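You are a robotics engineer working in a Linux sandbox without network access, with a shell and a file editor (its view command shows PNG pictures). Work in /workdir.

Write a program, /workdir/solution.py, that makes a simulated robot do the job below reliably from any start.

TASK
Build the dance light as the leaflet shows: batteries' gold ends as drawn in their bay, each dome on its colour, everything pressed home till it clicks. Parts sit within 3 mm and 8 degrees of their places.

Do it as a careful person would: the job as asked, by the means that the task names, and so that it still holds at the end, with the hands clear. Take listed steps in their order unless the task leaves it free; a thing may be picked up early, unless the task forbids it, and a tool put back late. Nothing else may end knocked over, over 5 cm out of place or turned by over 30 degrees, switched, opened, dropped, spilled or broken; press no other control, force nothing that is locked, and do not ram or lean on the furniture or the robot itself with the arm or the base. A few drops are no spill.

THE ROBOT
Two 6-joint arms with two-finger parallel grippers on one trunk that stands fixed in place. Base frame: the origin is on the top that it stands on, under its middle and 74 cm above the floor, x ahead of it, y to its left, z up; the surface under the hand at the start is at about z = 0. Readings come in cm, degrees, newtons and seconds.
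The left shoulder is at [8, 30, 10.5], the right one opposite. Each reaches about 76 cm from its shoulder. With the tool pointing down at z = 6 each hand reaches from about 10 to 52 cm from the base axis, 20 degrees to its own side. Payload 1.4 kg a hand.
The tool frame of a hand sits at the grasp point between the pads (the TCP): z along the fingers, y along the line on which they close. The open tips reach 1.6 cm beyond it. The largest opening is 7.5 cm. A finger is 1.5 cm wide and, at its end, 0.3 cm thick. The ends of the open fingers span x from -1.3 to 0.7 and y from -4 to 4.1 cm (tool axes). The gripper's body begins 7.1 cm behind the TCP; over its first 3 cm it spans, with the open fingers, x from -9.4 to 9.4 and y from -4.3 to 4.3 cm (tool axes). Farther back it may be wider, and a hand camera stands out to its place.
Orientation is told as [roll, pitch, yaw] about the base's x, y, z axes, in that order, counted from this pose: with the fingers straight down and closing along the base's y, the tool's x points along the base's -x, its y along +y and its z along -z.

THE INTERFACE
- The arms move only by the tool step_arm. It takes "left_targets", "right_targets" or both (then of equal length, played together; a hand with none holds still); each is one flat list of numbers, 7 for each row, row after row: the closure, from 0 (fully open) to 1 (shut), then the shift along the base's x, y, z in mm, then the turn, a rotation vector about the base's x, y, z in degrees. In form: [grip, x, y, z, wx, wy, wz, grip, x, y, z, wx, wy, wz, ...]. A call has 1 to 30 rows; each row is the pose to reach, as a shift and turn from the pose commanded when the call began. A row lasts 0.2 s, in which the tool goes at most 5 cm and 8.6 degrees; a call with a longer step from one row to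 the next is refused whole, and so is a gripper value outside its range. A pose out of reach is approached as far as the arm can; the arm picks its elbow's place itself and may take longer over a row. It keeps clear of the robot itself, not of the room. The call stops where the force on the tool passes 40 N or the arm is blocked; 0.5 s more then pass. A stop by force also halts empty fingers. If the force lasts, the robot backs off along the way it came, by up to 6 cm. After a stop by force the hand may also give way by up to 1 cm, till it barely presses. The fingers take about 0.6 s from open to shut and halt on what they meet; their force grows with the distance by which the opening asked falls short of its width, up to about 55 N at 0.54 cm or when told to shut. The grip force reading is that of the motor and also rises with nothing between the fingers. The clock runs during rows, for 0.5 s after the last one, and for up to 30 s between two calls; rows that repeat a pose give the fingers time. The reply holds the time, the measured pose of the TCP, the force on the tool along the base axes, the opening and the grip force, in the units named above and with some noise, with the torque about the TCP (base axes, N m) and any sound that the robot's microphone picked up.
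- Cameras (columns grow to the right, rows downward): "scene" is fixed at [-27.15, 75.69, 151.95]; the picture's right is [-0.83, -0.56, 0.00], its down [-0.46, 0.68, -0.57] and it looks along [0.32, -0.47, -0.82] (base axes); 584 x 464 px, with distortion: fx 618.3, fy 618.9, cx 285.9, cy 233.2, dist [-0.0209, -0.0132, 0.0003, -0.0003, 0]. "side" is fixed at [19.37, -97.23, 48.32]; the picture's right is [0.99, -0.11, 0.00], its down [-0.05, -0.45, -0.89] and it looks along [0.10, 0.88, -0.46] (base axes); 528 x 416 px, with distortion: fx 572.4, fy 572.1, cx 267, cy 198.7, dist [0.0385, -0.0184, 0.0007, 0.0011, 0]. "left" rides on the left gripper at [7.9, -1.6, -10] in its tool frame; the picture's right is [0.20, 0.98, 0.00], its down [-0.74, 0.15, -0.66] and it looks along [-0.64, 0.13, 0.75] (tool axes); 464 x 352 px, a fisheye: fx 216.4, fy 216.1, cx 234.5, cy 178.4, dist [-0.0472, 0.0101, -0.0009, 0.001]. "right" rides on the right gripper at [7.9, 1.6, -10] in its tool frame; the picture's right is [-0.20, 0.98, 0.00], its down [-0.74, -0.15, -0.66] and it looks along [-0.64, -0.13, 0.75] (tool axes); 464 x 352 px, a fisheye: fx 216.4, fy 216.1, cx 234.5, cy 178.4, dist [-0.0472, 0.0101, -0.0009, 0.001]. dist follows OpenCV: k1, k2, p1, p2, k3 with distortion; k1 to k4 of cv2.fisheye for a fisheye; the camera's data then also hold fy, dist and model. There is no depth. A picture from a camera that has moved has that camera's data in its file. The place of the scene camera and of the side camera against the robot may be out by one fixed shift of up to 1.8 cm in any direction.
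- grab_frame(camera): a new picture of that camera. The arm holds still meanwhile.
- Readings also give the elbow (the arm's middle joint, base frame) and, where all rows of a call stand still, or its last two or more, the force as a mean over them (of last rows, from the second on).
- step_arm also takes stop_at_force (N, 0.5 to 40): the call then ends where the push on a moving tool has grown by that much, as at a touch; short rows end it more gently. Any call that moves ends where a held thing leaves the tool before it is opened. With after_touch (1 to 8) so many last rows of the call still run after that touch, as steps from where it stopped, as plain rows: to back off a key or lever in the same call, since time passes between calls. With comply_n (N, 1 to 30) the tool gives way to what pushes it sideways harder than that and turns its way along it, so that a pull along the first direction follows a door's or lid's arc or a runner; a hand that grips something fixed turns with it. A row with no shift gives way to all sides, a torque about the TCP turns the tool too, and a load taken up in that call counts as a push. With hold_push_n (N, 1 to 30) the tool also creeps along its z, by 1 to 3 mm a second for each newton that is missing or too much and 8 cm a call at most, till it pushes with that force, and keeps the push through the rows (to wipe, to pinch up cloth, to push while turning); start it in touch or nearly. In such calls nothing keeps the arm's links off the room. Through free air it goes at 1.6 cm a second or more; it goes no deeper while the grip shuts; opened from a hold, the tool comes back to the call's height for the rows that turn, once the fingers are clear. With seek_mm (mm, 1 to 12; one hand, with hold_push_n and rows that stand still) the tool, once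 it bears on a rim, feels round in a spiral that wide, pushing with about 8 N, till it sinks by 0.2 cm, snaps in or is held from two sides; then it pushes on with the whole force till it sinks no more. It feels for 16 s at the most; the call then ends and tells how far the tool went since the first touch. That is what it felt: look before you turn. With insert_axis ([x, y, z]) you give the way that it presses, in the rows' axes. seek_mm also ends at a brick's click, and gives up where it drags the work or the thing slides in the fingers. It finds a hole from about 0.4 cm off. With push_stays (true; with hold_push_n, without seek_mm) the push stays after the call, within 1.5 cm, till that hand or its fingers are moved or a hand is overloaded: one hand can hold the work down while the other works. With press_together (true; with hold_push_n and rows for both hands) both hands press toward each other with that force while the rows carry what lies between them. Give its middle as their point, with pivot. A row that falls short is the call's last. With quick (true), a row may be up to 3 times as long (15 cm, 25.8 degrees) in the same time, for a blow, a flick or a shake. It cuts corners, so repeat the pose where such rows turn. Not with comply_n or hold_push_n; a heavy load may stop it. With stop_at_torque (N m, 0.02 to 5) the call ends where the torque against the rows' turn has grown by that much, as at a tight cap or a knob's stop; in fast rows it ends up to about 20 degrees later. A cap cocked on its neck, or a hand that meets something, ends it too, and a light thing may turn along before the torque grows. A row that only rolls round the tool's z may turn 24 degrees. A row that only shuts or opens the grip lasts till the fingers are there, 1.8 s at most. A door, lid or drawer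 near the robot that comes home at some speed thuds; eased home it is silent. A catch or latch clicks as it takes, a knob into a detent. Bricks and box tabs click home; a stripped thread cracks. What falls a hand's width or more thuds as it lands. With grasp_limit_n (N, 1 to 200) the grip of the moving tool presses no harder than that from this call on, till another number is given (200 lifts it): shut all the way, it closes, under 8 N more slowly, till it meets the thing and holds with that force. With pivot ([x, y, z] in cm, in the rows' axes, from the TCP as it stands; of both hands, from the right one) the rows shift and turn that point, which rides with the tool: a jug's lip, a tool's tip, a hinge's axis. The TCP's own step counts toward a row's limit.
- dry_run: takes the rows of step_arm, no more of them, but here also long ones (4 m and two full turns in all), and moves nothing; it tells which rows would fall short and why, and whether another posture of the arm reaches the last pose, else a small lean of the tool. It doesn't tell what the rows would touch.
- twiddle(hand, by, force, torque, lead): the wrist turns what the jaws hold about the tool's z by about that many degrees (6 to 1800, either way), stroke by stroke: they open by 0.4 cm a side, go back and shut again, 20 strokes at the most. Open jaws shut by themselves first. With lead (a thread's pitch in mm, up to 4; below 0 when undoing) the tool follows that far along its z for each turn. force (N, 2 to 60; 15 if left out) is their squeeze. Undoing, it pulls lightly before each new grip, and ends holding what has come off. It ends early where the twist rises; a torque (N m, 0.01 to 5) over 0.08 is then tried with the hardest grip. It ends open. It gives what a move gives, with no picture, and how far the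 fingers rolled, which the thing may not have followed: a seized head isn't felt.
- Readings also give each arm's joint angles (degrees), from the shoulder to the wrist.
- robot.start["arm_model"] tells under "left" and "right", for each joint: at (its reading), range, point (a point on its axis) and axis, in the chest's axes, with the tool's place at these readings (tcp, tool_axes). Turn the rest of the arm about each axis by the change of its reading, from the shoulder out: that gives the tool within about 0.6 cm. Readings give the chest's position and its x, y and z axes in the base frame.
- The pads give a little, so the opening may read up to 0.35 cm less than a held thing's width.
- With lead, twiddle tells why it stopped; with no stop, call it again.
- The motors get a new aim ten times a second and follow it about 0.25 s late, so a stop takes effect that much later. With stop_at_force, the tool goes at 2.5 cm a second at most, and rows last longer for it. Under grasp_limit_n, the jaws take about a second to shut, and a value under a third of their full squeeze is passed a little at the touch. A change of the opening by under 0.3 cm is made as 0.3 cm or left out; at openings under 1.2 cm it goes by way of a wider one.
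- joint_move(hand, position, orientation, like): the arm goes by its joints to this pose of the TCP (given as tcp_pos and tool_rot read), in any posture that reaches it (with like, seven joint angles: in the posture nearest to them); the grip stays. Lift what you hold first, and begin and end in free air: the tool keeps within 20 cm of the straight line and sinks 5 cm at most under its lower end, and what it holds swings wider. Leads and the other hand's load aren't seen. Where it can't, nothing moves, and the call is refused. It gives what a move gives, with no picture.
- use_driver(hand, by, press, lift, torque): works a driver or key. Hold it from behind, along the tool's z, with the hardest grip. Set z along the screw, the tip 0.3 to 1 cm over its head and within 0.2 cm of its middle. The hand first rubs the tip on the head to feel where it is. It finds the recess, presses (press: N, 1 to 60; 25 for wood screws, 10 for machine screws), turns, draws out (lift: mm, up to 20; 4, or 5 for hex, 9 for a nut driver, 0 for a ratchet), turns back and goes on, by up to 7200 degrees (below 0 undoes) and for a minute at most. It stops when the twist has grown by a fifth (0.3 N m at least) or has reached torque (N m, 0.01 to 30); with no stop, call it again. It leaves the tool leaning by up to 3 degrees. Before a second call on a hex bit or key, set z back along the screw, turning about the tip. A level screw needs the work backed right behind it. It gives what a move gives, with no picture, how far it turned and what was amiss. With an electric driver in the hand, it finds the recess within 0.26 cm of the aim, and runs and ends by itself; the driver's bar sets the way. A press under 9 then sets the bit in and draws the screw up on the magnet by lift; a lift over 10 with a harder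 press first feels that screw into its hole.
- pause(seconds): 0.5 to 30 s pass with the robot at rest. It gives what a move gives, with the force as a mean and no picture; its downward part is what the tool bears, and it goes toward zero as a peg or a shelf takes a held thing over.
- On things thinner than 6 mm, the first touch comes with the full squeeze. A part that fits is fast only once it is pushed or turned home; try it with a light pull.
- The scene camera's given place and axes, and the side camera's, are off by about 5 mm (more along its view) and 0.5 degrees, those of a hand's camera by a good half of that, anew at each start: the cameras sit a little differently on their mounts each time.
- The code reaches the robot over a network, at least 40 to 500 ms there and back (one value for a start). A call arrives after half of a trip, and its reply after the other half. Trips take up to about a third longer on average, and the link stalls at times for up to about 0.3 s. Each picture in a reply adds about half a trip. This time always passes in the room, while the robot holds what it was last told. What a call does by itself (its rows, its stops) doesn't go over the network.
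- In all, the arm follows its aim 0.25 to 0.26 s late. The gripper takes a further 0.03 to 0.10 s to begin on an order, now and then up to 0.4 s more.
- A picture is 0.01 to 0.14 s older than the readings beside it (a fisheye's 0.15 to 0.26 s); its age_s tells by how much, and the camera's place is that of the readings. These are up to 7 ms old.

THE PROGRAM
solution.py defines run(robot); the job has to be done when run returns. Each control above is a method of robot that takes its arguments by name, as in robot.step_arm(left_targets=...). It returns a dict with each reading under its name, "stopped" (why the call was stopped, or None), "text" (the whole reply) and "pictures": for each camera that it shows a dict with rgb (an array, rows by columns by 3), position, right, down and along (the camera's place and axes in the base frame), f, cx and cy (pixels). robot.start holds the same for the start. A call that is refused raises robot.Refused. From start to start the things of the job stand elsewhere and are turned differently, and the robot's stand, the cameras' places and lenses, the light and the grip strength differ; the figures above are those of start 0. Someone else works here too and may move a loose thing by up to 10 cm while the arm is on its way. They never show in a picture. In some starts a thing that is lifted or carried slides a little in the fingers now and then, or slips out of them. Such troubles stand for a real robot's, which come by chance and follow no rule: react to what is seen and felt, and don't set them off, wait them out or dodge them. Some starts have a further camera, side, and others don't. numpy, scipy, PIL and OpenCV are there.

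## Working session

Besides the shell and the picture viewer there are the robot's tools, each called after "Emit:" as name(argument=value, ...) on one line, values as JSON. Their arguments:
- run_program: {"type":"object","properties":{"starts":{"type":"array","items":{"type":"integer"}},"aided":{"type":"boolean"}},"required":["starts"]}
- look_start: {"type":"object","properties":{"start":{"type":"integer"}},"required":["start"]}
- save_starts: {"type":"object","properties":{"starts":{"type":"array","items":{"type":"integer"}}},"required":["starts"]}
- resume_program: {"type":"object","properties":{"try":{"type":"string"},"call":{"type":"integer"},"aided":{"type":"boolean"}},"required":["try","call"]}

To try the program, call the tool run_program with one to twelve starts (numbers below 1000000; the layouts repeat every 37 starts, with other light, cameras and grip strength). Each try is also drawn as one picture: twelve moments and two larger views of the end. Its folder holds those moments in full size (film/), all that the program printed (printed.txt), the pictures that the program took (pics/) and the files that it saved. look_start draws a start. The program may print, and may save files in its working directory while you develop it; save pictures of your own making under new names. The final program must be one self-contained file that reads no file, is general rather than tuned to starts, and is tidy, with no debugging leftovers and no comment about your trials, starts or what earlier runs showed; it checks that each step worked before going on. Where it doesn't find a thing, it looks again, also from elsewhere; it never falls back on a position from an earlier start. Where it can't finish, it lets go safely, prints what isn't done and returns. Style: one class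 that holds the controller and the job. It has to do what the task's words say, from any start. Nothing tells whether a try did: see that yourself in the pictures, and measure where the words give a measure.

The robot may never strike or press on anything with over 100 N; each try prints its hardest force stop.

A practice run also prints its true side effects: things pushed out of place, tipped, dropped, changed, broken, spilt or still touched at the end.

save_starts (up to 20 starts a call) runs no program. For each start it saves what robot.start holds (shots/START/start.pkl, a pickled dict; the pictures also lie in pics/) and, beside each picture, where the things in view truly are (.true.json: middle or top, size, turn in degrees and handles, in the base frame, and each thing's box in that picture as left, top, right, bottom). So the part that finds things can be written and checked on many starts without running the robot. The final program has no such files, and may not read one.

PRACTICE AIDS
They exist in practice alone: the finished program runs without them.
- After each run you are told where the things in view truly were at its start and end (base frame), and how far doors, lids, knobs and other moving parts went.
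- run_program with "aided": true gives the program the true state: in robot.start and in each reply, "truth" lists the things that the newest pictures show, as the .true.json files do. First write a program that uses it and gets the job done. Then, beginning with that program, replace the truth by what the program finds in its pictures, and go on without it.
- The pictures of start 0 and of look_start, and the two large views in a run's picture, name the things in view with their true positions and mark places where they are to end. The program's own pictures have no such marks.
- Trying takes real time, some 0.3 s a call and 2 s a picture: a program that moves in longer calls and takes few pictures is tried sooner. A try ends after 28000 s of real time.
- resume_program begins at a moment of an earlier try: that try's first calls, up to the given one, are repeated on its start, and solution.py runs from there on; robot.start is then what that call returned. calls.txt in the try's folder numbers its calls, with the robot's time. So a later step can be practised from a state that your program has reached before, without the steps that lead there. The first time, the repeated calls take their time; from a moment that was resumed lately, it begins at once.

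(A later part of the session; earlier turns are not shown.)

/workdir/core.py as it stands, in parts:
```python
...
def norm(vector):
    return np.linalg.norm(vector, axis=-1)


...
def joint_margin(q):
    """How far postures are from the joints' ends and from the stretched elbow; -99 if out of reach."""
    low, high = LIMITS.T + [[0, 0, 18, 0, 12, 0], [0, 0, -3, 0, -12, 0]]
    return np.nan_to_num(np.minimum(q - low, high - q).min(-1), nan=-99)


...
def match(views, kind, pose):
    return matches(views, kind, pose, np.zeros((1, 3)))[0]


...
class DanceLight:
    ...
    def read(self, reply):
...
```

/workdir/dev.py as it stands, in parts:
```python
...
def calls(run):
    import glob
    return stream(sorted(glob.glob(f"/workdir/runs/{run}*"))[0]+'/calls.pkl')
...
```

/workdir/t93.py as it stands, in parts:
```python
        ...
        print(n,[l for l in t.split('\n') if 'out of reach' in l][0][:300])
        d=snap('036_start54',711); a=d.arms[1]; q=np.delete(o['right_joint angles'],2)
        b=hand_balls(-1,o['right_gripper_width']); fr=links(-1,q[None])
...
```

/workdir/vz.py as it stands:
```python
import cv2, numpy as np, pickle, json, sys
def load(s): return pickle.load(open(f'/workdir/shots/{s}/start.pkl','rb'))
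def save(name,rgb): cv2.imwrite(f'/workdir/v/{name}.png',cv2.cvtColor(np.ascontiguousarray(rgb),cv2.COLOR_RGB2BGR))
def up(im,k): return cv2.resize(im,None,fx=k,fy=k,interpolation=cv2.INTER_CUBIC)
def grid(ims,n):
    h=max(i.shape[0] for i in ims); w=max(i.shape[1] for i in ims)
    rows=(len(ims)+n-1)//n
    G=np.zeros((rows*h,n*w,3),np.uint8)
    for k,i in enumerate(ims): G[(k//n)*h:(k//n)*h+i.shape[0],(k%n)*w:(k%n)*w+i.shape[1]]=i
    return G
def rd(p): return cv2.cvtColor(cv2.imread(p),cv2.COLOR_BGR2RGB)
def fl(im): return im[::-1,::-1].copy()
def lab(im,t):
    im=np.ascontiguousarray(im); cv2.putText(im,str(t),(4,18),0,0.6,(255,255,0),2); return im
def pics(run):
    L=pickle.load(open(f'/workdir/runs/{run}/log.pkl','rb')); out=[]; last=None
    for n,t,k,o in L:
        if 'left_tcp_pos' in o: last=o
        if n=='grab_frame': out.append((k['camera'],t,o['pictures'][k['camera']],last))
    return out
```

View /workdir/runs/041_start73/film.png

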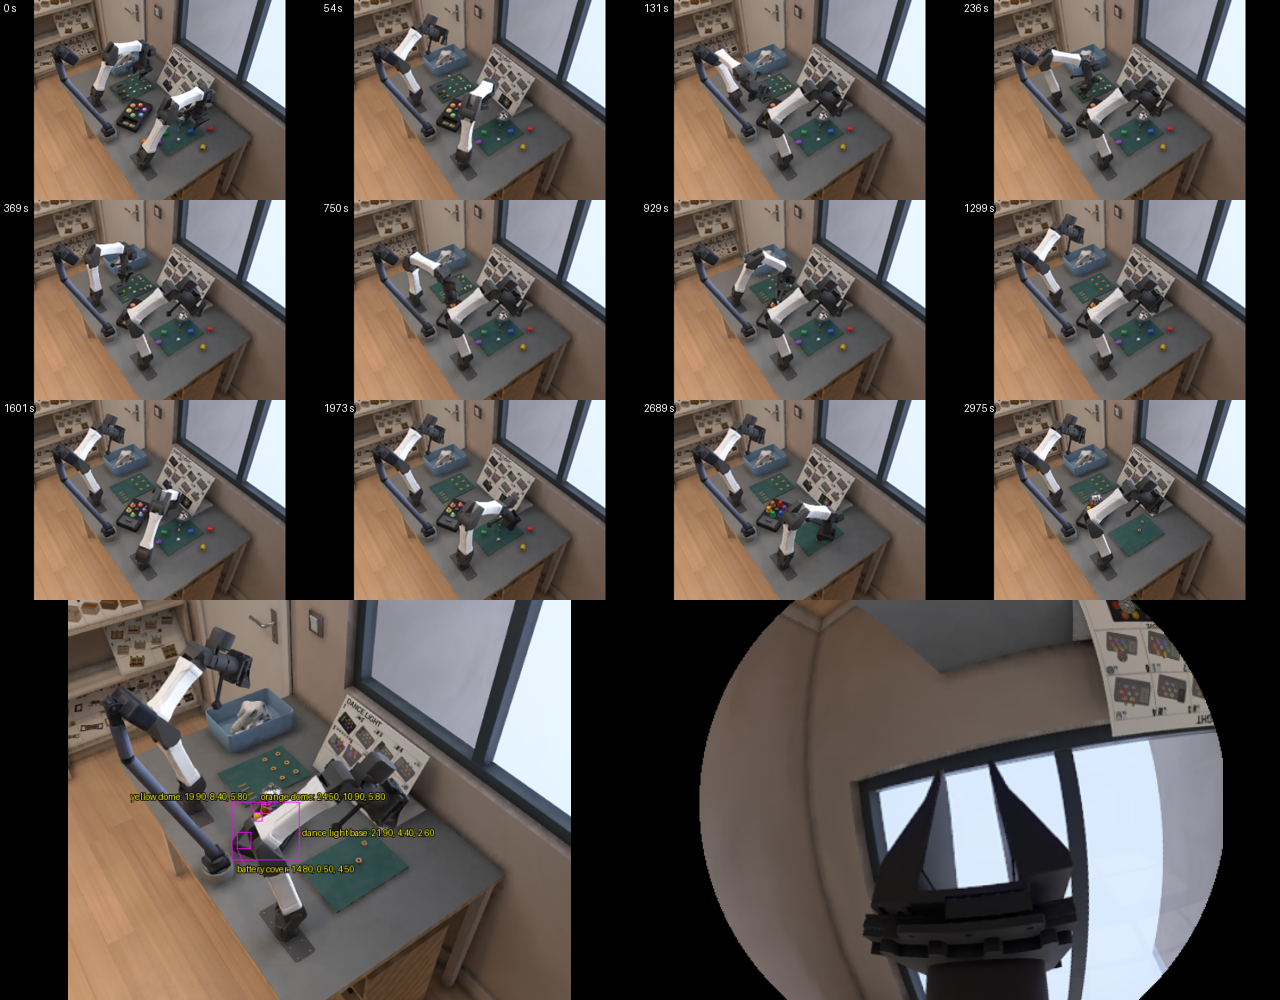

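```bash
cd /workdir && cat lg.py t28.py t91.py | head -60; grep -A14 TRACE runs/041_start74/log.txt | cut -c1-170 | grep -v '^    ' ; grep -A18 TRACE runs/041_start88/log.txt | cut -c1-170| grep -v '^    '
```

```text
import sys,re,glob
run=glob.glob(f'/workdir/runs/{sys.argv[1]}')[0]; a=int(sys.argv[2]) if len(sys.argv)>2 else 0; b=int(sys.argv[3]) if len(sys.argv)>3 else 99999
skip=sys.argv[4].split(',') if len(sys.argv)>4 else []
for l in open(run+'/log.txt'):
    m=re.match(r'\[(\d+) \d+s\] (\S+)',l)
    if m and a<=int(m.group(1))<=b and m.group(2) not in skip:
        l=re.sub(r' +',' ',l.rstrip()).replace('[ ','[').replace(' ]',']').replace(' None',''); l=re.sub(r'(?<![0-9])0\.(?=[0-9])','.',l)
        print(re.sub(r' \d+s\]',']',l)[:int(sys.argv[5]) if len(sys.argv)>5 else 150])
from dev import *
run,a,b=sys.argv[1],int(sys.argv[2]),int(sys.argv[3])
for n,name,k,o in calls(run):
    if a<=n<=b and 'time' in o:
        h='left' if 'left_targets' in k or k.get('hand')=='left' or k.get('camera')=='left' else 'right'
        rows=len(k.get(h+'_targets',[]))//7
        print(n,name[:4],h[0],rows,'t',o.get('time'),np.array(o[h+'_tcp_pos']),np.array(o[h+'_tool_rot']),'F',np.array(o[h+'_ft_force']),'w',o[h+'_gripper_width'],o.get('heard') or '',o.get('stopped') or '')
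"""raw hand views at episodes: t91.py prefix start:call ..."""
from dev import *
import vz
ims=[]
for a in sys.argv[2:]:
    s,n=a.split(':'); v=[v for v in views(f'{sys.argv[1]}_start{s}') if v.call<=int(n)][-1]
    im=v.rgb.copy()
    if v.held:
        p=v.tool@v.held['grasp']; c=face(v,apply(p,0.6*Z),2.2,50); c=cv2.resize(c,(150,150)); im[:150,:150]=c
    ims.append(vz.lab(im,a))
vz.save('a',vz.grid(ims,3))
[1081 1921s] TRACE Traceback (most recent call last):
  File "solution.py", line 2306, in guarded
  File "solution.py", line 2312, in do_one
  File "solution.py", line 2231, in do_one
  File "solution.py", line 2158, in build_in
  File "solution.py", line 1852, in pick
[559 995s] TRACE Traceback (most recent call last):
  File "solution.py", line 2306, in guarded
  File "solution.py", line 2312, in do_one
  File "solution.py", line 2231, in do_one
  File "solution.py", line 2158, in build_in
  File "solution.py", line 1852, in pick
  File "solution.py", line 1489, in travel
```

```bash
cd /workdir && for s in 100 77 80 83 86; do echo == $s; grep -B4 -A4 '\] pop' runs/041_start$s/log.txt | cut -c1-150; done
```

```text
== 100
[176 288s] held [ 0.02 -0.04  0.06] 2.74 0.64 2.48
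[179 295s] peck [ 0.  0. -0.] [-0.1   0.02  0.19] 6.9 0.89 0.1
[180 296s] snap battery None
[180 296s] press 18 [-0.12 -0.14 -0.21] [ 1.6  0.7 18.5] True None
[182 299s] pop battery None
[187 305s] fasten battery left [-0.  0. -1.] 7.33
[191 310s] hover [ 0.04  0.09 -0.16] 0.5 -0.15 0.5 0.5
[194 314s] shut 2.48 [-0.05  0.05  0.82]
[195 315s] snap battery None
--
[254 401s] held [ 0.03 -0.04 -0.08] 3.76 0.61 2.48
[257 409s] peck [0. 0. 0.] [-0.04  0.01  0.13] 5.0 0.9 0.1
[258 411s] snap battery None
[258 411s] press 18 [-0.08 -0.1  -0.28] [ 0.6 -0.1 19.3] True None
[260 413s] pop battery None
[265 419s] fasten battery left [-0.  0. -1.] 6.36
[269 424s] hover [-0.02 -0.39  0.16] 0.57 -0.0 0.57 0.57
[274 432s] shut 2.45 [ 0.04 -0.01  0.83]
[275 434s] snap battery None
== 77
[146 266s] held [-0.01 -0.06  0.04] 2.66 0.64 2.48
[149 275s] peck [0. 0. 0.] [-0.1  -0.02  0.22] 5.4 0.89 0.1
[150 276s] snap battery None
[150 276s] press 18 [-0.05 -0.01 -0.28] [-0.2 -0.2 19.3] True None
[152 280s] pop battery None
[157 286s] fasten battery left [-0.  0. -1.] 7.1
[161 292s] hover [ 0.    0.15 -0.1 ] 0.46 -0.15 0.46 0.47
[167 302s] shut 2.45 [ 0.12 -0.01  0.93]
[168 304s] snap battery None
--
[196 344s] held [-0.01 -0.08  0.01] 3.57 0.63 2.48
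[199 353s] peck [0. 0. 0.] [-0.09  0.07  0.19] 7.0 0.89 0.1
[200 355s] snap battery None
[200 355s] press 18 [-0.04 -0.05 -0.36] [ 1.8 -1.6 21.1] True None
[202 358s] pop battery None
[207 364s] fasten battery left [-0.  0. -1.] 6.18
[211 369s] hover [-0.07  0.08 -0.12] 0.4 -0.15 0.4 0.4
[214 374s] snap battery None
[214 374s] shut 2.45 [ 0.05 -0.03  0.59]
== 80
[208 379s] held [ 0.04 -0.02 -0.04] 2.2 0.6 2.47
[213 393s] peck [0. 0. 0.] [-0.    0.03  0.12] 6.2 0.9 0.1
[214 394s] snap battery None
[214 394s] press 18 [ 0.02  0.03 -0.18] [ 0.4 -0.1 20.5] True None
[216 397s] pop battery None
[221 403s] fasten battery left [-0. -0. -1.] 6.35
[225 409s] hover [-0.03 -0.   -0.08] 0.41 -0.15 0.41 0.41
[229 417s] shut 2.47 [-0.11  0.02  0.82]
[230 418s] snap battery None
== 83
[188 405s] held [-0.03 -0.02 -0.02] 2.8 0.55 2.46
[193 420s] peck [0. 0. 0.] [-0.06  0.06  0.17] 4.9 0.89 0.1
[194 422s] snap battery None
[194 422s] press 18 [-0.05  0.04 -0.26] [ 0.   0.2 18.8] True None
[196 426s] pop battery None
[201 433s] fasten battery right [ 0.  0. -1.] 7.2
[208 449s] hover [-0.05  0.05 -0.02] 0.62 -0.0 0.62 0.62
[211 456s] shut 2.46 [-0.   -0.04  0.83]
[212 458s] snap battery None
== 86
[198 376s] held [ 0.02 -0.02 -0.01] 3.49 0.6 2.48
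[201 385s] peck [ 0.  0. -0.] [-0.02  0.03  0.19] 6.7 0.89 0.1
[202 386s] snap battery None
[202 386s] press 18 [ 0.02  0.03 -0.2 ] [ 0.1 -0.5 20.1] True None
[204 389s] pop battery None
[209 396s] fasten battery right [-0.  0. -1.] 6.91
[216 410s] hover [ 0.2  -0.04 -0.04] 0.38 -0.0 0.38 0.38
[220 419s] shut 2.44 [-0.06  0.05  0.99]
[221 422s] snap battery None
```

```bash
cd /workdir && export OMP_NUM_THREADS=1; python3 t28.py 041_start100 179 184; python3 t28.py 041_start77 149 154;  python3 t28.py 041_start86 201 206; echo good; grep -h -A1 "snap battery" runs/041_start7[348]/log.txt | grep press; python3 t28.py 041_start73 0 9999 | grep -m1 -B1 -A4 snap
```

```text
179 step l 8 t 295.2 [27.28 10.4   3.55] [  4.3  -5.9 -85.8] F [ 1.1 -2.5  6.9] w 2.48  
180 step l 3 t 296.4 [27.13 10.23  3.34] [  4.1  -6.3 -85.8] F [ 1.6  0.7 18.5] w 2.48 snap 
181 step l 5 t 298.1 [27.37 10.48  3.59] [  4.5  -5.9 -85.7] F [ 0.  -1.   1.3] w 2.48  
182 step l 2 t 299.2 [27.35 10.47  3.59] [  4.5  -5.9 -85.8] F [ 0.2 -0.4 -0.1] w 3.25 pop 
183 step l 4 t 300.6 [27.3  10.52  4.35] [  4.3  -5.6 -85.7] F [-0.5  0.1 -0.7] w 3.25  
184 step l 3 t 301.9 [27.39 10.52  6.39] [  4.3  -5.7 -85.6] F [ 0.6  0.9 -0.4] w 3.25  
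149 step l 9 t 274.7 [41.99 19.1   3.12] [ -0.7  -6.2 -81.2] F [0.1 0.4 5.4] w 2.48  
150 step l 5 t 276.5 [41.92 19.02  2.84] [ -0.9  -6.2 -81.3] F [-0.2 -0.2 19.3] w 2.48 snap 
151 step l 7 t 278.7 [42.   19.06  3.12] [ -0.5  -6.1 -81.3] F [-1.2  0.5  0.1] w 2.48  
152 step l 2 t 280.0 [42.   19.07  3.11] [ -0.5  -6.1 -81.3] F [ 1.4 -0.8  0.3] w 3.25 pop 
153 step l 4 t 281.6 [41.93 19.21  3.98] [ -1.1  -5.8 -81.1] F [ 0.4  0.4 -1.6] w 3.25  
154 step l 3 t 282.9 [41.87 19.19  6.03] [ -1.1  -5.8 -81.2] F [ 0.9  0.  -0.3] w 3.25  
201 step l 8 t 384.8 [29.46  9.79  3.36] [-2.7 -2.6 -8.5] F [ 0.7 -1.   6.7] w 2.48  
202 step l 3 t 386.3 [29.47  9.82  3.15] [-2.5 -2.7 -8.7] F [ 0.1 -0.5 20.1] w 2.48 snap 
203 step l 5 t 388.1 [29.42  9.71  3.34] [-2.9 -2.7 -8.7] F [-0.1 -1.1  0. ] w 2.48  
204 step l 2 t 389.4 [29.42  9.71  3.33] [-2.9 -2.7 -8.6] F [ 1.3 -1.2  0.4] w 3.27 pop 
205 step l 4 t 391.0 [29.3   9.74  4.09] [-2.5 -2.2 -8.7] F [-0.5  1.  -1.5] w 3.27  
206 step l 3 t 392.4 [29.28  9.89  6.11] [-2.4 -2.1 -8.6] F [ 0.7  0.6 -1.2] w 3.27  
good
[188 344s] press 18 [ 0.02 -0.   -0.26] [-0.9 -1.1 19.5] True None
[156 253s] press 18 [ 0.01  0.1  -0.28] [-2.7 -0.2 18.2] True None
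[188 299s] press 18 [ 0.02  0.04 -0.36] [ 2.3 -1.6 19.8] True None
[222 352s] press 18 [-0.1  -0.01 -0.16] [-1.1  0.7 18.4] True None
[268 438s] press 18 [-0.15  0.03 -0.32] [ 0.2 -2.1 19.6] True None
187 step l 8 t 342.2 [14.44 -3.17  3.84] [ -4.4  -6.  -61.4] F [ 0.2 -1.8  5.1] w 2.46  
188 step l 4 t 343.7 [14.44 -3.18  3.57] [ -4.3  -5.9 -61.5] F [-0.9 -1.1 19.5] w 2.46 snap 
189 step l 6 t 345.6 [14.41 -3.22  3.84] [ -4.5  -6.1 -61.5] F [-0.1  1.3  0. ] w 2.46  
190 step l 2 t 346.8 [14.45 -3.22  3.83] [ -4.5  -6.1 -61.4] F [-0.5 -0.7 -1. ] w 3.25  
191 step l 4 t 348.3 [14.42 -3.03  4.59] [ -4.4  -5.4 -61.4] F [ 0.3 -0.3 -0.8] w 3.25  
192 step l 3 t 349.6 [14.49 -2.9   6.54] [ -4.2  -5.4 -61.5] F [-1.1  2.1 -0.5] w 3.25  Traceback (most recent call last):
  File "/workdir/t28.py", line 7, in <module>
    print(n,name[:4],h[0],rows,'t',o.get('time'),np.array(o[h+'_tcp_pos']),np.array(o[h+'_tool_rot']),'F',np.array(o[h+'_ft_force']),'w',o[h+'_gripper_width'],o.get('heard') or '',o.get('stopped') or '')
    ~~~~~^^^^^^^^^^^^^^^^^^^^^^^^^^^^^^^^^^^^^^^^^^^^^^^^^^^^^^^^^^^^^^^^^^^^^^^^^^^^^^^^^^^^^^^^^^^^^^^^^^^^^^^^^^^^^^^^^^^^^^^^^^^^^^^^^^^^^^^^^^^^^^^^^^^^^^^^^^^^^^^^^^^^^^^^^^^^^^^^^^^^^^^^^^^^^^^^^^
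BrokenPipeError: [Errno 32] Broken pipe
```

```bash
cd /workdir && export OMP_NUM_THREADS=1; grep -A26 TRACE runs/041_start74/log.txt | cut -c1-170 | tail -18; python3 t28.py 041_start74 1078 1083; python3 t28.py 041_start88 556 561; grep -n -i "refus" runs/041_start74/calls.txt | cut -c1-600; sed -n 1080,1083p runs/041_start74/calls.txt | cut -c1-400
```

```text
    ~~~~~~~~~~~~~^^^^^^
  File "solution.py", line 2158, in build_in
    self.pick(part, plan)
    ~~~~~~~~~^^^^^^^^^^^^
  File "solution.py", line 1852, in pick
    self.travel(arm, self.postures(arm, shift(0, 0, HOVER) @ take))
    ~~~~~~~~~~~^^^^^^^^^^^^^^^^^^^^^^^^^^^^^^^^^^^^^^^^^^^^^^^^^^^^
  File "solution.py", line 1489, in travel
    self.follow(arm, [corner], 3.0 if arm.held else 4.5)
    ~~~~~~~~~~~^^^^^^^^^^^^^^^^^^^^^^^^^^^^^^^^^^^^^^^^^
  File "solution.py", line 1411, in follow
    if not self.drive(arm, self.lead(arm, path), pace):
           ~~~~~~~~~~^^^^^^^^^^^^^^^^^^^^^^^^^^^^^^^^^
  File "solution.py", line 1397, in drive
    return all(self.send(arm, chunk) for chunk in np.array_split(commands, calls))
  File "solution.py", line 1397, in <genexpr>
    return all(self.send(arm, chunk) for chunk in np.array_split(commands, calls))
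               ~~~~~~~~~^^^^^^^^^^^^
1078 paus r 0 t 1915.5 [ 30.57 -37.29   6.41] [  0.6 -16.2 -88.9] F [ 0.  -0.2  0.1] w 3.53  
1080 step r 2 t 1918.2 [ 30.55 -37.27   6.39] [  0.6 -16.2 -88.8] F [-0.1 -0.7  0.9] w 4.25  
1081 step r 11 t 1921.3 [ 27.42 -36.33  10.37] [18.3 -1.8 -9.4] F [-2.3  0.9 -1.4] w 4.25  
1082 step r 8 t 1923.6 [ 33.92 -37.47  37.8 ] [ -0.1 -55.8 -15. ] F [1.5 0.8 1.4] w 4.25  
1083 join r 0 t 1924.4 [ 33.88 -37.47  37.75] [  0.1 -55.6 -15.2] F [-0.2  0.  -1.1] w 4.25  
556 paus r 0 t 979.3 [ 33.91 -37.49  37.73] [  0.  -55.3 -15.1] F [-1.   0.1 -0.4] w 3.26  
558 step l 2 t 991.6 [43.74  6.74  7.43] [  0.8 -24.4  19.7] F [ 2.  -2.3  0.5] w 2.81  
559 step l 10 t 994.8 [41.82  9.61  8.42] [ -2.3  -7.1 -58.4] F [ 0.  -0.4  0.5] w 2.81  
560 step l 11 t 997.6 [33.82 37.55 37.59] [  0.2 -55.5  15. ] F [-0.9 -0.8  0.5] w 2.81  
561 join l 0 t 998.4 [33.92 37.45 37.52] [  0.2 -54.9  14.7] F [-0.7 -1.  -1.5] w 2.81  
1080 1918.2 s step_arm
1081 1921.3 s step_arm
1082 1923.6 s step_arm
1083 1924.4 s joint_move
```

```bash
cd /workdir && export OMP_NUM_THREADS=1; python3 lg.py 041_start73 700 830 kit,held 140 | tail -42; python3 lg.py 041_start77 960 1000 kit; python3 - <<'E'
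from dev import *
for r in ('041_start73','041_start77'):
    for n,name,k,o in calls(r):
        if 'out of reach' in o.get('text',''):
            t=o['text']; i=t.index('out of reach'); print(r,n,t[max(0,i-200):i+300].replace('\n',' '),o['right_joint angles'],o['left_joint angles'])
E
```

```text
[700] peck [-.2 -.04 .24] [-.31 -.08 .64] 4.4 .0 .0
[705] peck [.28 -.12 .24] [.49 -.36 .11] 4.0 .14 .02
[706] press 18 [-.14 -.22 -.6] [3.5 .9 18.6] False
[712] peck [.28 -.12 .23] [.17 0. .62] 5.2 .0 .0
[717] peck [-.12 .12 .23] [-.04 .22 .62] 5.1 .01 .0
[722] peck [.24 -.2 .23] [.2 -.23 .64] 4.8 .01 .0
[732] peck [0. 0. -0.] [-.14 .03 .65] 4.0 .02 .0
[736] peck [.04 -.04 .18] [.06 .04 .67] 4.6 .04 .0
[741] peck [.04 -.08 .22] [.04 -.15 .67] 5.0 .02 .0
[744] peck [.12 -.04 .23] [.1 -.02 .66] 5.2 .02 .0
[747] peck [.16 -.04 .24] [.15 -0. .66] 4.2 .01 .0
[752] peck [-.08 -.08 .24] [-.07 -.06 .68] 4.6 .01 .0
[757] peck [.04 .16 .24] [-.11 .07 .66] 5.3 .0 .0
[760] peck [.2 -.16 .24] [.35 -.18 .05] 3.1 .45 .05
[761] press 18 [-.07 -.18 -.5] [2.3 .1 17.2] False
[762] press 25 [-.09 -.2 -.59] [1.8 .4 19.7] False
[767] peck [.12 -.2 .24] [.09 -.13 .66] 5.1 .0 .0
[772] peck [.08 .2 .24] [.18 .25 .68] 4.6 .0 .0
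[777] peck [-.04 -.24 .24] [-.06 -.32 .66] 4.2 .0 .0
[782] peck [0. .2 .24] [-.06 .17 .64] 5.4 .01 .0
[786] peck [.28 -.04 .24] [.26 -.01 .67] 4.7 .0 .0
[789] peck [.16 -.24 .24] [.18 -.23 .65] 5.4 .01 .0
[790] Setback: the bulb did not click home
[805] ===== bulb [5.4 -4.5 4.65] [37.58 14.33 .7]
[811] inspect 2 [-.17 .46 -.07] [-.02 -1. 0.] .97 .74
[811] plan right [39.55 4.78 .7] -.51 1.4 [.01 .42 -.91] [-.21 .37 -.91] [41.53 45.81 61.43 59.72 66.25 -77.46]
[813] Setback: the right arm fell short
[818] ===== bulb [5.4 -4.5 4.65] [37.43 14.79 .63]
[825] inspect 2 [-.32 -.23 .05] [-0. -1. 0.] .96 .67
[825] plan left [44. 8.9 .7] -.51 1.4 [-0. -0. -1.] [-0. 0. -1.] [33.22 47.82 59.43 68.58 86.28 -56.37]
[962] inspect 4 [.46 -.2 -.62] [-.01 -.01 1.] .76 .13
[962] plan right True 7.41 2.0 [-.04 .5 -.86] [.49 .1 -.87] [82.75 42.95 68.95 58.7 116.73 -108.34]
[967] hover [-.09 -.11 .01] .6 .05 .6 .6
[970] shut 1.93 [.16 .09 1.19]
[981] held [.41 .04 -.05] .69 .78 1.93
[986] peck [0. 0. -0.] [-0. -.11 -.03] 2.6 .86 .1
[987] press 18 [-.1 -.18 -.67] [1.4 1.4 17.8] False
[989] Setback: the right arm fell short
041_start73 812 97, 0.34] right_torque: [0.03, -0.01, 0.0] right_gripper_width: 2.75 right_grip_force: 0.1 right_joint angles: [35.7, 61.2, 0.0, 41.9, 72.1, 53.9, 108.2] right_elbow: [26.38, -15.3, 23.19] right hand out of reach, approached as far as the arm can: row 1 (row 1: the arm can't take that pose from this posture; short by 0.0 cm and 7.0 degrees) right joints allow a turn about the tool's z of: [10.0, -20.0] chest position: [-0.0, 0.01, 10.48] chest axes: [[1.0, 0.0, 0.0], [0.0, 1.0, 0.0], [0.0, 0.0,  [35.7, 61.2, 0.0, 41.9, 72.1, 53.9, 108.2] [-15.1, -15.0, 0.0, 70.0, 69.9, 89.8, 0.0]
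041_start77 988 , 20.1] right_torque: [0.01, -0.11, -0.01] right_gripper_width: 1.93 right_grip_force: 49.7 right_joint angles: [83.4, 44.2, 0.0, 68.8, 60.5, 116.7, -109.3] right_elbow: [8.3, -9.71, 29.4] right hand out of reach, approached as far as the arm can: row 3 (row 3: the arm would meet the robot's body; short by 0.6 cm and 1.0 degrees) right joints allow a turn about the tool's z of: [0.0, 0.0] chest position: [0.01, 0.0, 10.49] chest axes: [[1.0, 0.0, 0.0002], [0.0, 1.0, 0.0001], [-0.0002, -0.0001, 1 [83.4, 44.2, 0.0, 68.8, 60.5, 116.7, -109.3] [-14.9, -15.3, 0.0, 70.1, 69.8, 90.1, 0.0]
```

```bash
cd /workdir && export OMP_NUM_THREADS=1; python3 lg.py 041_start73 630 700 kit 140 ; python3 t28.py 041_start73 804 815; python3 - <<'E'
from dev import *
for n,name,k,o in calls('041_start73'):
    if 806<=n<=813 and 'time' in o: print(n,name,o['right_joint angles'],np.array(k.get('right_targets',[]))[:14])
E
```

```text
[642] inspect 2 [-.26 .13 -.07] [.46 -.89 -0.] .84 .56
[642] plan right True .91 1.4 [-.23 .44 -.87] [-.58 .64 -.5] [32.66 37.36 96.22 56.14 32.36 70.68]
[647] hover [.09 -.04 -.08] .53 .01 .53 .53
[650] shut 1.26 [-.15 -.14 1.17]
[660] held [-.42 .48 .19] 2.54 .55 1.26
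[663] peck [0. 0. 0.] [-.09 .07 .62] 5.4 .03 .0
[667] peck [.04 -.04 .16] [0. -.04 .66] 4.6 .04 .0
[670] peck [.12 -.04 .21] [.03 -.06 .64] 4.2 .03 .0
[675] peck [.16 0. .22] [.1 -.07 .66] 4.3 .02 .0
[679] peck [.12 .08 .22] [.06 .13 .68] 4.1 .01 .0
[684] peck [.2 -.08 .23] [.16 -.1 .65] 4.5 .01 .0
[687] peck [-.08 -.16 .23] [.01 -.2 .66] 3.4 .01 .0
[692] peck [.24 .04 .23] [.17 .07 .67] 4.3 .01 .0
[696] peck [-.16 -.08 .24] [0. -.08 .65] 3.1 .0 .0
[700] peck [-.2 -.04 .24] [-.31 -.08 .64] 4.4 .0 .0
804 step l 1 t 1636.6 [33.98 37.49 37.59] [ -0.2 -55.   15.1] F [1.1 0.4 0.3] w 2.1  
805 join l 0 t 1637.5 [33.98 37.5  37.58] [ -0.2 -55.   15.2] F [-1.2 -0.1 -0.6] w 2.1  
806 step r 14 t 1651.5 [42.   10.31  8.05] [ 19.9   1.4 -36.3] F [-0.1  0.9  0.9] w 2.06  
807 paus r 0 t 1652.7 [41.93 10.37  8.04] [ 19.8   1.5 -36.2] F [-1.2  0.1  0.8] w 2.06  
809 step r 7 t 1655.2 [41.31 11.66  5.31] [ -8.1  35.7 -73.7] F [-6.2 -3.1 -2. ] w 2.06  
810 paus r 0 t 1656.4 [41.33 11.65  5.33] [ -8.   35.7 -73.6] F [-4.7 -2.3 -0.9] w 2.06  
812 step r 2 t 1666.4 [41.57 11.77  5.32] [ -7.3  35.7 -73.2] F [0.6 2.1 0.9] w 2.75  
813 join r 0 t 1667.3 [41.56 11.78  5.35] [ -7.2  35.7 -73.2] F [-0.7  0.4 -0.3] w 2.75  
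814 step r 8 t 1669.8 [ 47.74 -15.39  25.66] [ 34.   -7.2 -39.5] F [4.2 0.  3. ] w 2.75  
815 step r 7 t 1672.1 [ 33.79 -37.66  37.26] [ -0.6 -54.5 -14.6] F [-0.5 -1.8  3.4] w 2.75  
806 step_arm [42.0, 48.0, 0.0, 50.4, 62.4, 84.7, 79.5] [  0.72  33.24  25.92 -14.54   6.31   1.79   1.22   0.72  62.37  55.67 -30.51  12.04   4.08   2.07]
807 pause [42.1, 48.0, 0.0, 50.4, 62.4, 84.7, 79.5] []
809 step_arm [35.7, 60.9, 0.0, 42.5, 72.4, 53.7, 108.1] [  0.72  -5.32   0.34  -7.3    1.78   6.64  -3.73   0.72  -9.9    0.45 -13.14   3.3   13.24  -7.63]
810 pause [35.7, 60.9, 0.0, 42.5, 72.4, 53.7, 108.1] []
812 step_arm [35.7, 61.2, 0.0, 41.9, 72.1, 53.9, 108.2] [0.63 0.   0.   0.   0.   0.   0.   0.63 0.   0.   0.   0.   0.   0.  ]
813 joint_move [35.7, 61.0, 0.0, 42.1, 72.0, 54.0, 108.2] []
```

```bash
cd /workdir && export OMP_NUM_THREADS=1; for e in 73:316 83:589 84:383 85:482 86:568 87:461 88:455 88:482 85:658; do s=${e%:*}; n=${e#*:}; echo "== $e"; python3 lg.py 041_start$s $((n-26)) $((n+32)) kit,peck,press,snap,stock 125 | sed -n '/=====/,$p' | head -13; done
```

```text
== 73:316
[296] ===== bulb [-2.4 0. 4.65] [43.18 34.42 1.67]
[303] inspect 2 [-.2 .04 -.15] [.03 -1. 0.] .97 .52
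[303] plan left [38. 2. .6] 2.89 1.4 [-.02 .76 -.64] [.43 .48 -.77] [58.97 50.9 67.63 71.23 124.17 -68.13]
[310] hover [.35 .17 .47] .35 -.45 .35 .35
[313] shut .0 [-.15 .02 1.22]
[316] Setback: the fingers missed the bulb
[320] ===== bulb [-2.4 0. 4.65] [32.08 24.22 1.56]
[326] inspect 2 [-.04 -.14 -.06] [-.96 .28 .01] .98 .62
[326] plan left [24. 36. 1.4] 3.74 1.4 [.73 -.21 -.65] [.2 -.61 -.77] [-55.72 14.46 127.87 60.8 56.91 45.5]
[331] hover [.08 .02 .09] .59 -.46 .59 .59
[336] shut 1.26 [-.09 -.06 1.17]
== 83:589
[566] ===== bulb [.2 -4.5 4.65] [41.13 46.3 .69]
[575] inspect 2 [.11 -.15 .01] [1. .08 0.] .9 .58
[575] plan left [11.22 -8.45 .7] -1.02 1.4 [-.01 .21 -.98] [0. -0. -1.] [72.43 25.18 96.8 60.69 88.07 102.]
[580] hover [.12 -.06 .06] .58 .14 .58 .58
[586] shut .0 [-.16 -.14 2.1]
[589] Setback: the fingers missed the bulb
[593] ===== bulb [.2 -4.5 4.65] [41.35 46.1 .76]
[600] inspect 2 [-.01 -.2 0.] [1. .02 .05] .76 .41
[600] plan left [44. 11.1 .7] -2.87 2.5 [.05 .11 -.99] [.1 0. -.99] [22.87 41.67 71.12 64.93 91.23 22.38]
[606] hover [-.01 -.07 .02] .74 .14 .74 .77
[612] shut 2.46 [-.23 .07 1.33]
== 84:383
[360] ===== bulb [.2 -4.5 4.65] [44.15 30.38 1.73]
[368] inspect 2 [-.04 -.02 -.13] [-.42 -.91 .01] .84 .38
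[368] plan left True 4.16 1.4 [.3 .64 -.71] [-.57 -.42 -.71] [38. 37.66 86.44 71.43 46.98 66.13]
[374] hover [-1.04 -.11 -1.] .67 .13 .52 .67
[380] shut .0 [.85 .3 1.75]
[383] Setback: the fingers missed the bulb
[387] ===== bulb [5.4 -4.5 4.65] [39.97 9.6 1.62]
[394] inspect 2 [-.01 .06 -.07] [-.85 .53 -0.] 1.01 .63
[394] plan left True 2.78 1.4 [.54 -.34 -.77] [-.38 -.66 -.64] [41.06 10.85 129.9 25.84 41.06 105.89]
[399] hover [.07 -.03 .07] .83 -.18 .83 .84
[404] shut 1.26 [.05 -.03 1.31]
[414] held [-.18 -.12 -.11] 4.26 .74 1.26
== 85:482
[460] ===== bulb [5.4 4.5 4.65] [45.75 27.39 .75]
[467] inspect 2 [.01 -.08 -.03] [-.15 -.99 0.] .87 .87
[467] plan left [18.78 18.45 .7] -.59 1.4 [.06 .42 -.91] [.37 .21 -.91] [57.48 -20.5 144.62 54.22 114.41 83.64]
[473] hover [-.02 .08 .04] .78 .14 .78 .78
[479] shut .0 [.04 .38 2.05]
[482] Setback: the fingers missed the bulb
[486] ===== bulb [.2 4.5 4.65] [45.74 27.38 .75]
[493] inspect 2 [-.11 .26 -.05] [-.2 -.98 -0.] .96 .96
[493] plan left [23.55 -15.22 1.5] -.38 1.4 [-.07 -.33 -.94] [.17 -.3 -.94] [69.17 42.46 66.98 49.44 92.39 5.31]
[499] hover [-.06 .04 .02] .58 .01 .58 .58
[505] shut 1.21 [.15 .13 1.73]
== 86:568
[545] ===== bulb [.2 4.5 4.65] [41.68 26. 1.53]
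[553] inspect 2 [-.03 .1 .02] [-.85 -.52 0.] .94 .57
[553] plan left [28. 34. 1.4] 3.58 1.4 [.65 .4 -.64] [.32 -.56 -.77] [-49.89 8.34 135.22 51.64 50.59 67.78]
[559] hover [.04 .04 .06] .61 -.08 .61 .61
[565] shut .0 [1.37 .74 1.32]
[568] Setback: the fingers missed the bulb
[572] ===== bulb [-2.4 0. 4.65] [41.66 26.16 1.6]
[579] inspect 2 [-.12 0. -.06] [-.68 -.73 -0.] .93 .64
[579] plan left [30. 28. 1.4] 3.53 1.4 [.39 .42 -.82] [.66 -.48 -.57] [-21.57 -30.02 159.56 12.36 44.53 -39.35]
[585] hover [-.08 -.05 0.] .84 .15 .84 .84
[588] wide 1.75
[591] shut 1.25 [-.03 .16 1.46]
== 87:461
[439] ===== bulb [5.4 4.5 4.65] [45.2 26.69 1.57]
[446] inspect 2 [-.12 .16 -.06] [-.4 .92 0.] .99 .79
[446] plan left [28. 24. 1.4] 4.22 1.4 [.3 -.7 -.64] [.2 .61 -.77] [46.92 18.84 122.43 64.7 124.91 -55.8]
[452] hover [.02 -.06 .09] .54 -.45 .54 .55
[458] shut .0 [.07 0. 1.]
[461] Setback: the fingers missed the bulb
[465] ===== bulb [.2 4.5 4.65] [45.03 26.77 1.59]
[471] inspect 2 [1.14 1.62 .08] [-.7 -.03 .71] .24 .04
[471] Setback: the bulb is not where it was seen
== 88:455
[432] ===== bulb [5.4 4.5 4.65] [35.39 31.94 .84]
[441] inspect 2 [-.02 .1 -.14] [.95 -.3 0.] .89 .55
[441] plan left [27.55 17.22 1.5] .02 1.4 [-.32 .1 -.94] [-.17 -.3 -.94] [6.17 9.48 123.32 53.37 71. 65.8]
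[446] hover [-.01 -.01 -.01] .81 .15 .81 .81
[452] shut .0 [-.47 .29 2.25]
[455] Setback: the fingers missed the bulb
[460] ===== bulb [.2 4.5 4.65] [35.36 32.04 .68]
[467] inspect 2 [-.41 -.23 0.] [.95 -.3 .01] .81 .43
[467] plan left [41.55 3.22 .7] -.31 1.4 [.01 -0. -1.] [0. -0. -1.] [30.19 40.02 73.62 63.12 88.95 91.27]
[472] hover [-.03 -.13 -0.] .63 .14 .63 .63
[478] shut 1.24 [-.16 .15 1.58]
[482] Setback: the left arm was stopped: stopped in row 10 (left hand): the held thing left the tool; the commanded pose is n
== 88:482
[460] ===== bulb [.2 4.5 4.65] [35.36 32.04 .68]
[467] inspect 2 [-.41 -.23 0.] [.95 -.3 .01] .81 .43
[467] plan left [41.55 3.22 .7] -.31 1.4 [.01 -0. -1.] [0. -0. -1.] [30.19 40.02 73.62 63.12 88.95 91.27]
[472] hover [-.03 -.13 -0.] .63 .14 .63 .63
[478] shut 1.24 [-.16 .15 1.58]
[482] Setback: the left arm was stopped: stopped in row 10 (left hand): the held thing left the tool; the commanded pose is n
== 85:658
[640] ===== bulb [5.4 4.5 4.65] [43.66 46.3 .72]
[647] inspect 2 [.08 .07 .01] [.76 .65 0.] .88 .88
[647] plan left [22.45 31.22 1.5] -2.88 2.5 [-.2 .23 -.95] [-.09 -.05 -.99] [-12.44 -4.07 132.88 57.2 88.08 13.76]
[651] hover [-.07 -.04 -.03] .82 .15 .82 .82
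[657] shut 2.16 [-.33 .22 1.78]
[658] Setback: the left arm was stopped: stopped in row 5 (left hand): the held thing left the tool; the commanded pose is no
```

```bash
cd /workdir && python3 - <<'E'
import re,glob
import numpy as np
rows=[]
for f in sorted(glob.glob('runs/041_*/log.txt')):
    L=open(f).read().split('\n'); kind=None
    for i,l in enumerate(L):
        if '=====' in l or 'fasten' in l: kind=l.split()[3]
        m=re.match(r'\[(\d+) \d+s\] hover \[(.*)\] (\S+) (\S+) (\S+) (\S+)',l)
        if m:
            d=np.array(m.group(2).split(),float); fit,lr,near,far=map(float,m.groups()[2:])
            nxt=[x for x in L[i+1:i+6] if 'shut' in x or 'Setback' in x]
            nx=re.sub(r' +',' ',nxt[0].split('] ',1)[1])[:44] if nxt else ''
            rows.append((f[14:-8],m.group(1),kind,d,fit,lr,near,far,nx))
print(len(rows))
for r in rows:
    if r[7]>max(r[6],.3)+.15 or np.linalg.norm(r[3])>.45 or r[4]<.3: print(*r)
E
```

```text
408
100 333 bulb [0.38 0.22 0.35] 0.67 0.08 0.67 0.67 shut 1.24 [0.03 0.33 1.24]
100 408 bulb [0.25 0.14 0.4 ] 0.46 0.09 0.46 0.46 shut 1.27 [ 0.21 -0.19 0.92]
100 783 dome [0.32 0.19 0.17] 0.15 -0.6 0.15 0.15 Setback: the dome is no longer under the han
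100 1362 ball [-0.06  0.01 -0.08] 0.28 -0.0 0.28 0.32 shut 1.89 [-0.26 0.17 0.57]
73 310 bulb [0.35 0.17 0.47] 0.35 -0.45 0.35 0.35 shut 0.0 [-0.15 0.02 1.22]
73 1135 dome [ 0.67 -0.05  0.1 ] 0.85 -0.0 0.85 0.85 shut 0.0 [0.93 0.59 0.7 ]
78 203 battery [ 0.29 -0.29 -0.22] 0.57 -0.15 0.57 0.57 shut 2.48 [-0.02 -0.01 0.68]
84 374 bulb [-1.04 -0.11 -1.  ] 0.67 0.13 0.52 0.67 shut 0.0 [0.85 0.3 1.75]
85 286 bulb [0.03 0.04 0.08] 0.27 -0.45 0.27 0.4 shut 1.26 [0.16 0.23 1.2 ]
```

```bash
cd /workdir && export OMP_NUM_THREADS=1; python3 t28.py 041_start86 557 567; python3 t28.py 041_start73 1133 1144; python3 lg.py 041_start73 1115 1175 kit,peck; python3 t91.py 041 86:559 73:1135 73:310 84:374 87:452 87:471
```

```text
557 step l 2 t 1221.4 [41.09 24.86  4.89] [ -5.2 -48.5  36. ] F [0.  0.3 1.7] w 2.77  
558 paus r 0 t 1222.7 [ 33.95 -37.52  37.61] [  0.2 -55.  -15.4] F [-0.2  0.2 -0.4] w 3.37  
560 step l 2 t 1224.7 [41.23 25.21  3.24] [ -4.5 -48.8  36.7] F [ 0.3 -0.4  1.5] w 2.77  
561 step l 4 t 1226.3 [41.64 25.28  3.3 ] [ -6.4 -49.7  38.9] F [-3.3  0.2  6.1] w 2.74  
562 step l 7 t 1228.6 [41.68 25.15  3.28] [ -6.3 -50.   38.2] F [-1.9 -0.4  5.8] w 2.74  
563 step l 7 t 1230.8 [41.68 25.1   3.26] [ -6.4 -50.1  38.3] F [-1.3  0.1  5.3] w 2.74  
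564 step l 8 t 1233.3 [41.69 25.1   3.24] [ -6.8 -50.1  38.9] F [-1.5  1.4  5.7] w 2.74  
565 step l 2 t 1235.1 [42.14 24.94  3.5 ] [ -8.4 -50.6  40.2] F [0.  0.8 4.5] w 0.0  
566 step l 2 t 1236.6 [40.96 25.01  2.23] [ -4.6 -48.2  36.6] F [-1.  -0.2  1.6] w 2.11  
567 step l 7 t 1238.9 [40.75 24.96  3.03] [ -4.3 -47.6  36.3] F [ 0.6  0.5 -1.5] w 2.11  
1133 step r 8 t 2283.3 [ 45.52 -40.88   3.68] [-14.4  21.   32.2] F [-4.1  0.6  1. ] w 4.22  
1134 paus r 0 t 2284.5 [ 45.52 -40.87   3.69] [-14.4  21.   32.2] F [-3.8  0.1 -0.2] w 4.22  
1136 step r 5 t 2286.6 [ 45.1  -40.64   3.35] [-14.   26.   37.8] F [3.6 2.9 8.6] w 4.2  
1137 step r 14 t 2290.1 [ 44.49 -40.98   3.23] [-13.5  26.7  37.4] F [1.5 3.2 9. ] w 4.2  
1138 step r 11 t 2292.9 [ 44.36 -40.82   3.23] [-13.4  26.3  36.8] F [-0.4  2.4  4.7] w 4.22  
1139 step r 10 t 2295.6 [ 44.04 -40.46   2.72] [-11.8  25.6  36.7] F [-1.5  3.6  9.3] w 4.24  
1140 step r 20 t 2300.3 [ 43.55 -40.89   1.4 ] [-9.1 26.5 37.2] F [-2.2  1.7  2.8] w 4.2  
1141 step r 9 t 2302.8 [ 43.58 -40.71   1.41] [-9.4 27.1 37.9] F [ 0.2 -0.5  2. ] w 4.22  
1142 step r 2 t 2304.7 [ 43.49 -40.75   1.36] [-9.3 27.4 37.9] F [ 2.  -0.3  0.3] w 0.0  
1143 step r 2 t 2305.9 [ 43.53 -40.82   1.42] [-9.7 27.7 38. ] F [-0.8  0.1  0.9] w 3.51  
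1144 step r 6 t 2307.8 [ 44.22 -40.76   2.01] [-10.9  26.4  37.6] F [-3.2 -0.6 -1.2] w 3.51  
[1118] ===== dome yellow [.2 4.5 4.] [37.95 -41.63 1.42]
[1129] inspect 2 [-.06 -.27 .12] [.79 .61 .01] .91 .2
[1129] plan right [24. 32. .8] 3.02 2.8 [-.45 -.34 -.83] [.09 .81 -.57] [72.63 48.98 68.07 -.34 81.25 -5.61]
[1135] hover [.67 -.05 .1] .85 -.0 .85 .85
[1142] shut .0 [.93 .59 .7]
[1145] Setback: the fingers missed the dome
[1149] ===== dome green [-2.4 0. 4.] [25.4 -17.35 2.26]
[1156] inspect 2 [.03 -.19 -.02] [.64 -.77 .01] .8 .12
[1156] plan right [23.2 -23.39 2.2] -4.09 2.8 [.12 -.14 -.98] [.09 .15 -.98] [26.36 -14.22 136.11 42.59 85.35 -33.29]
[1161] hover [-.06 -.01 .11] .81 -.0 .81 .81
[1166] shut 2.69 [.06 -.06 1.08]
```

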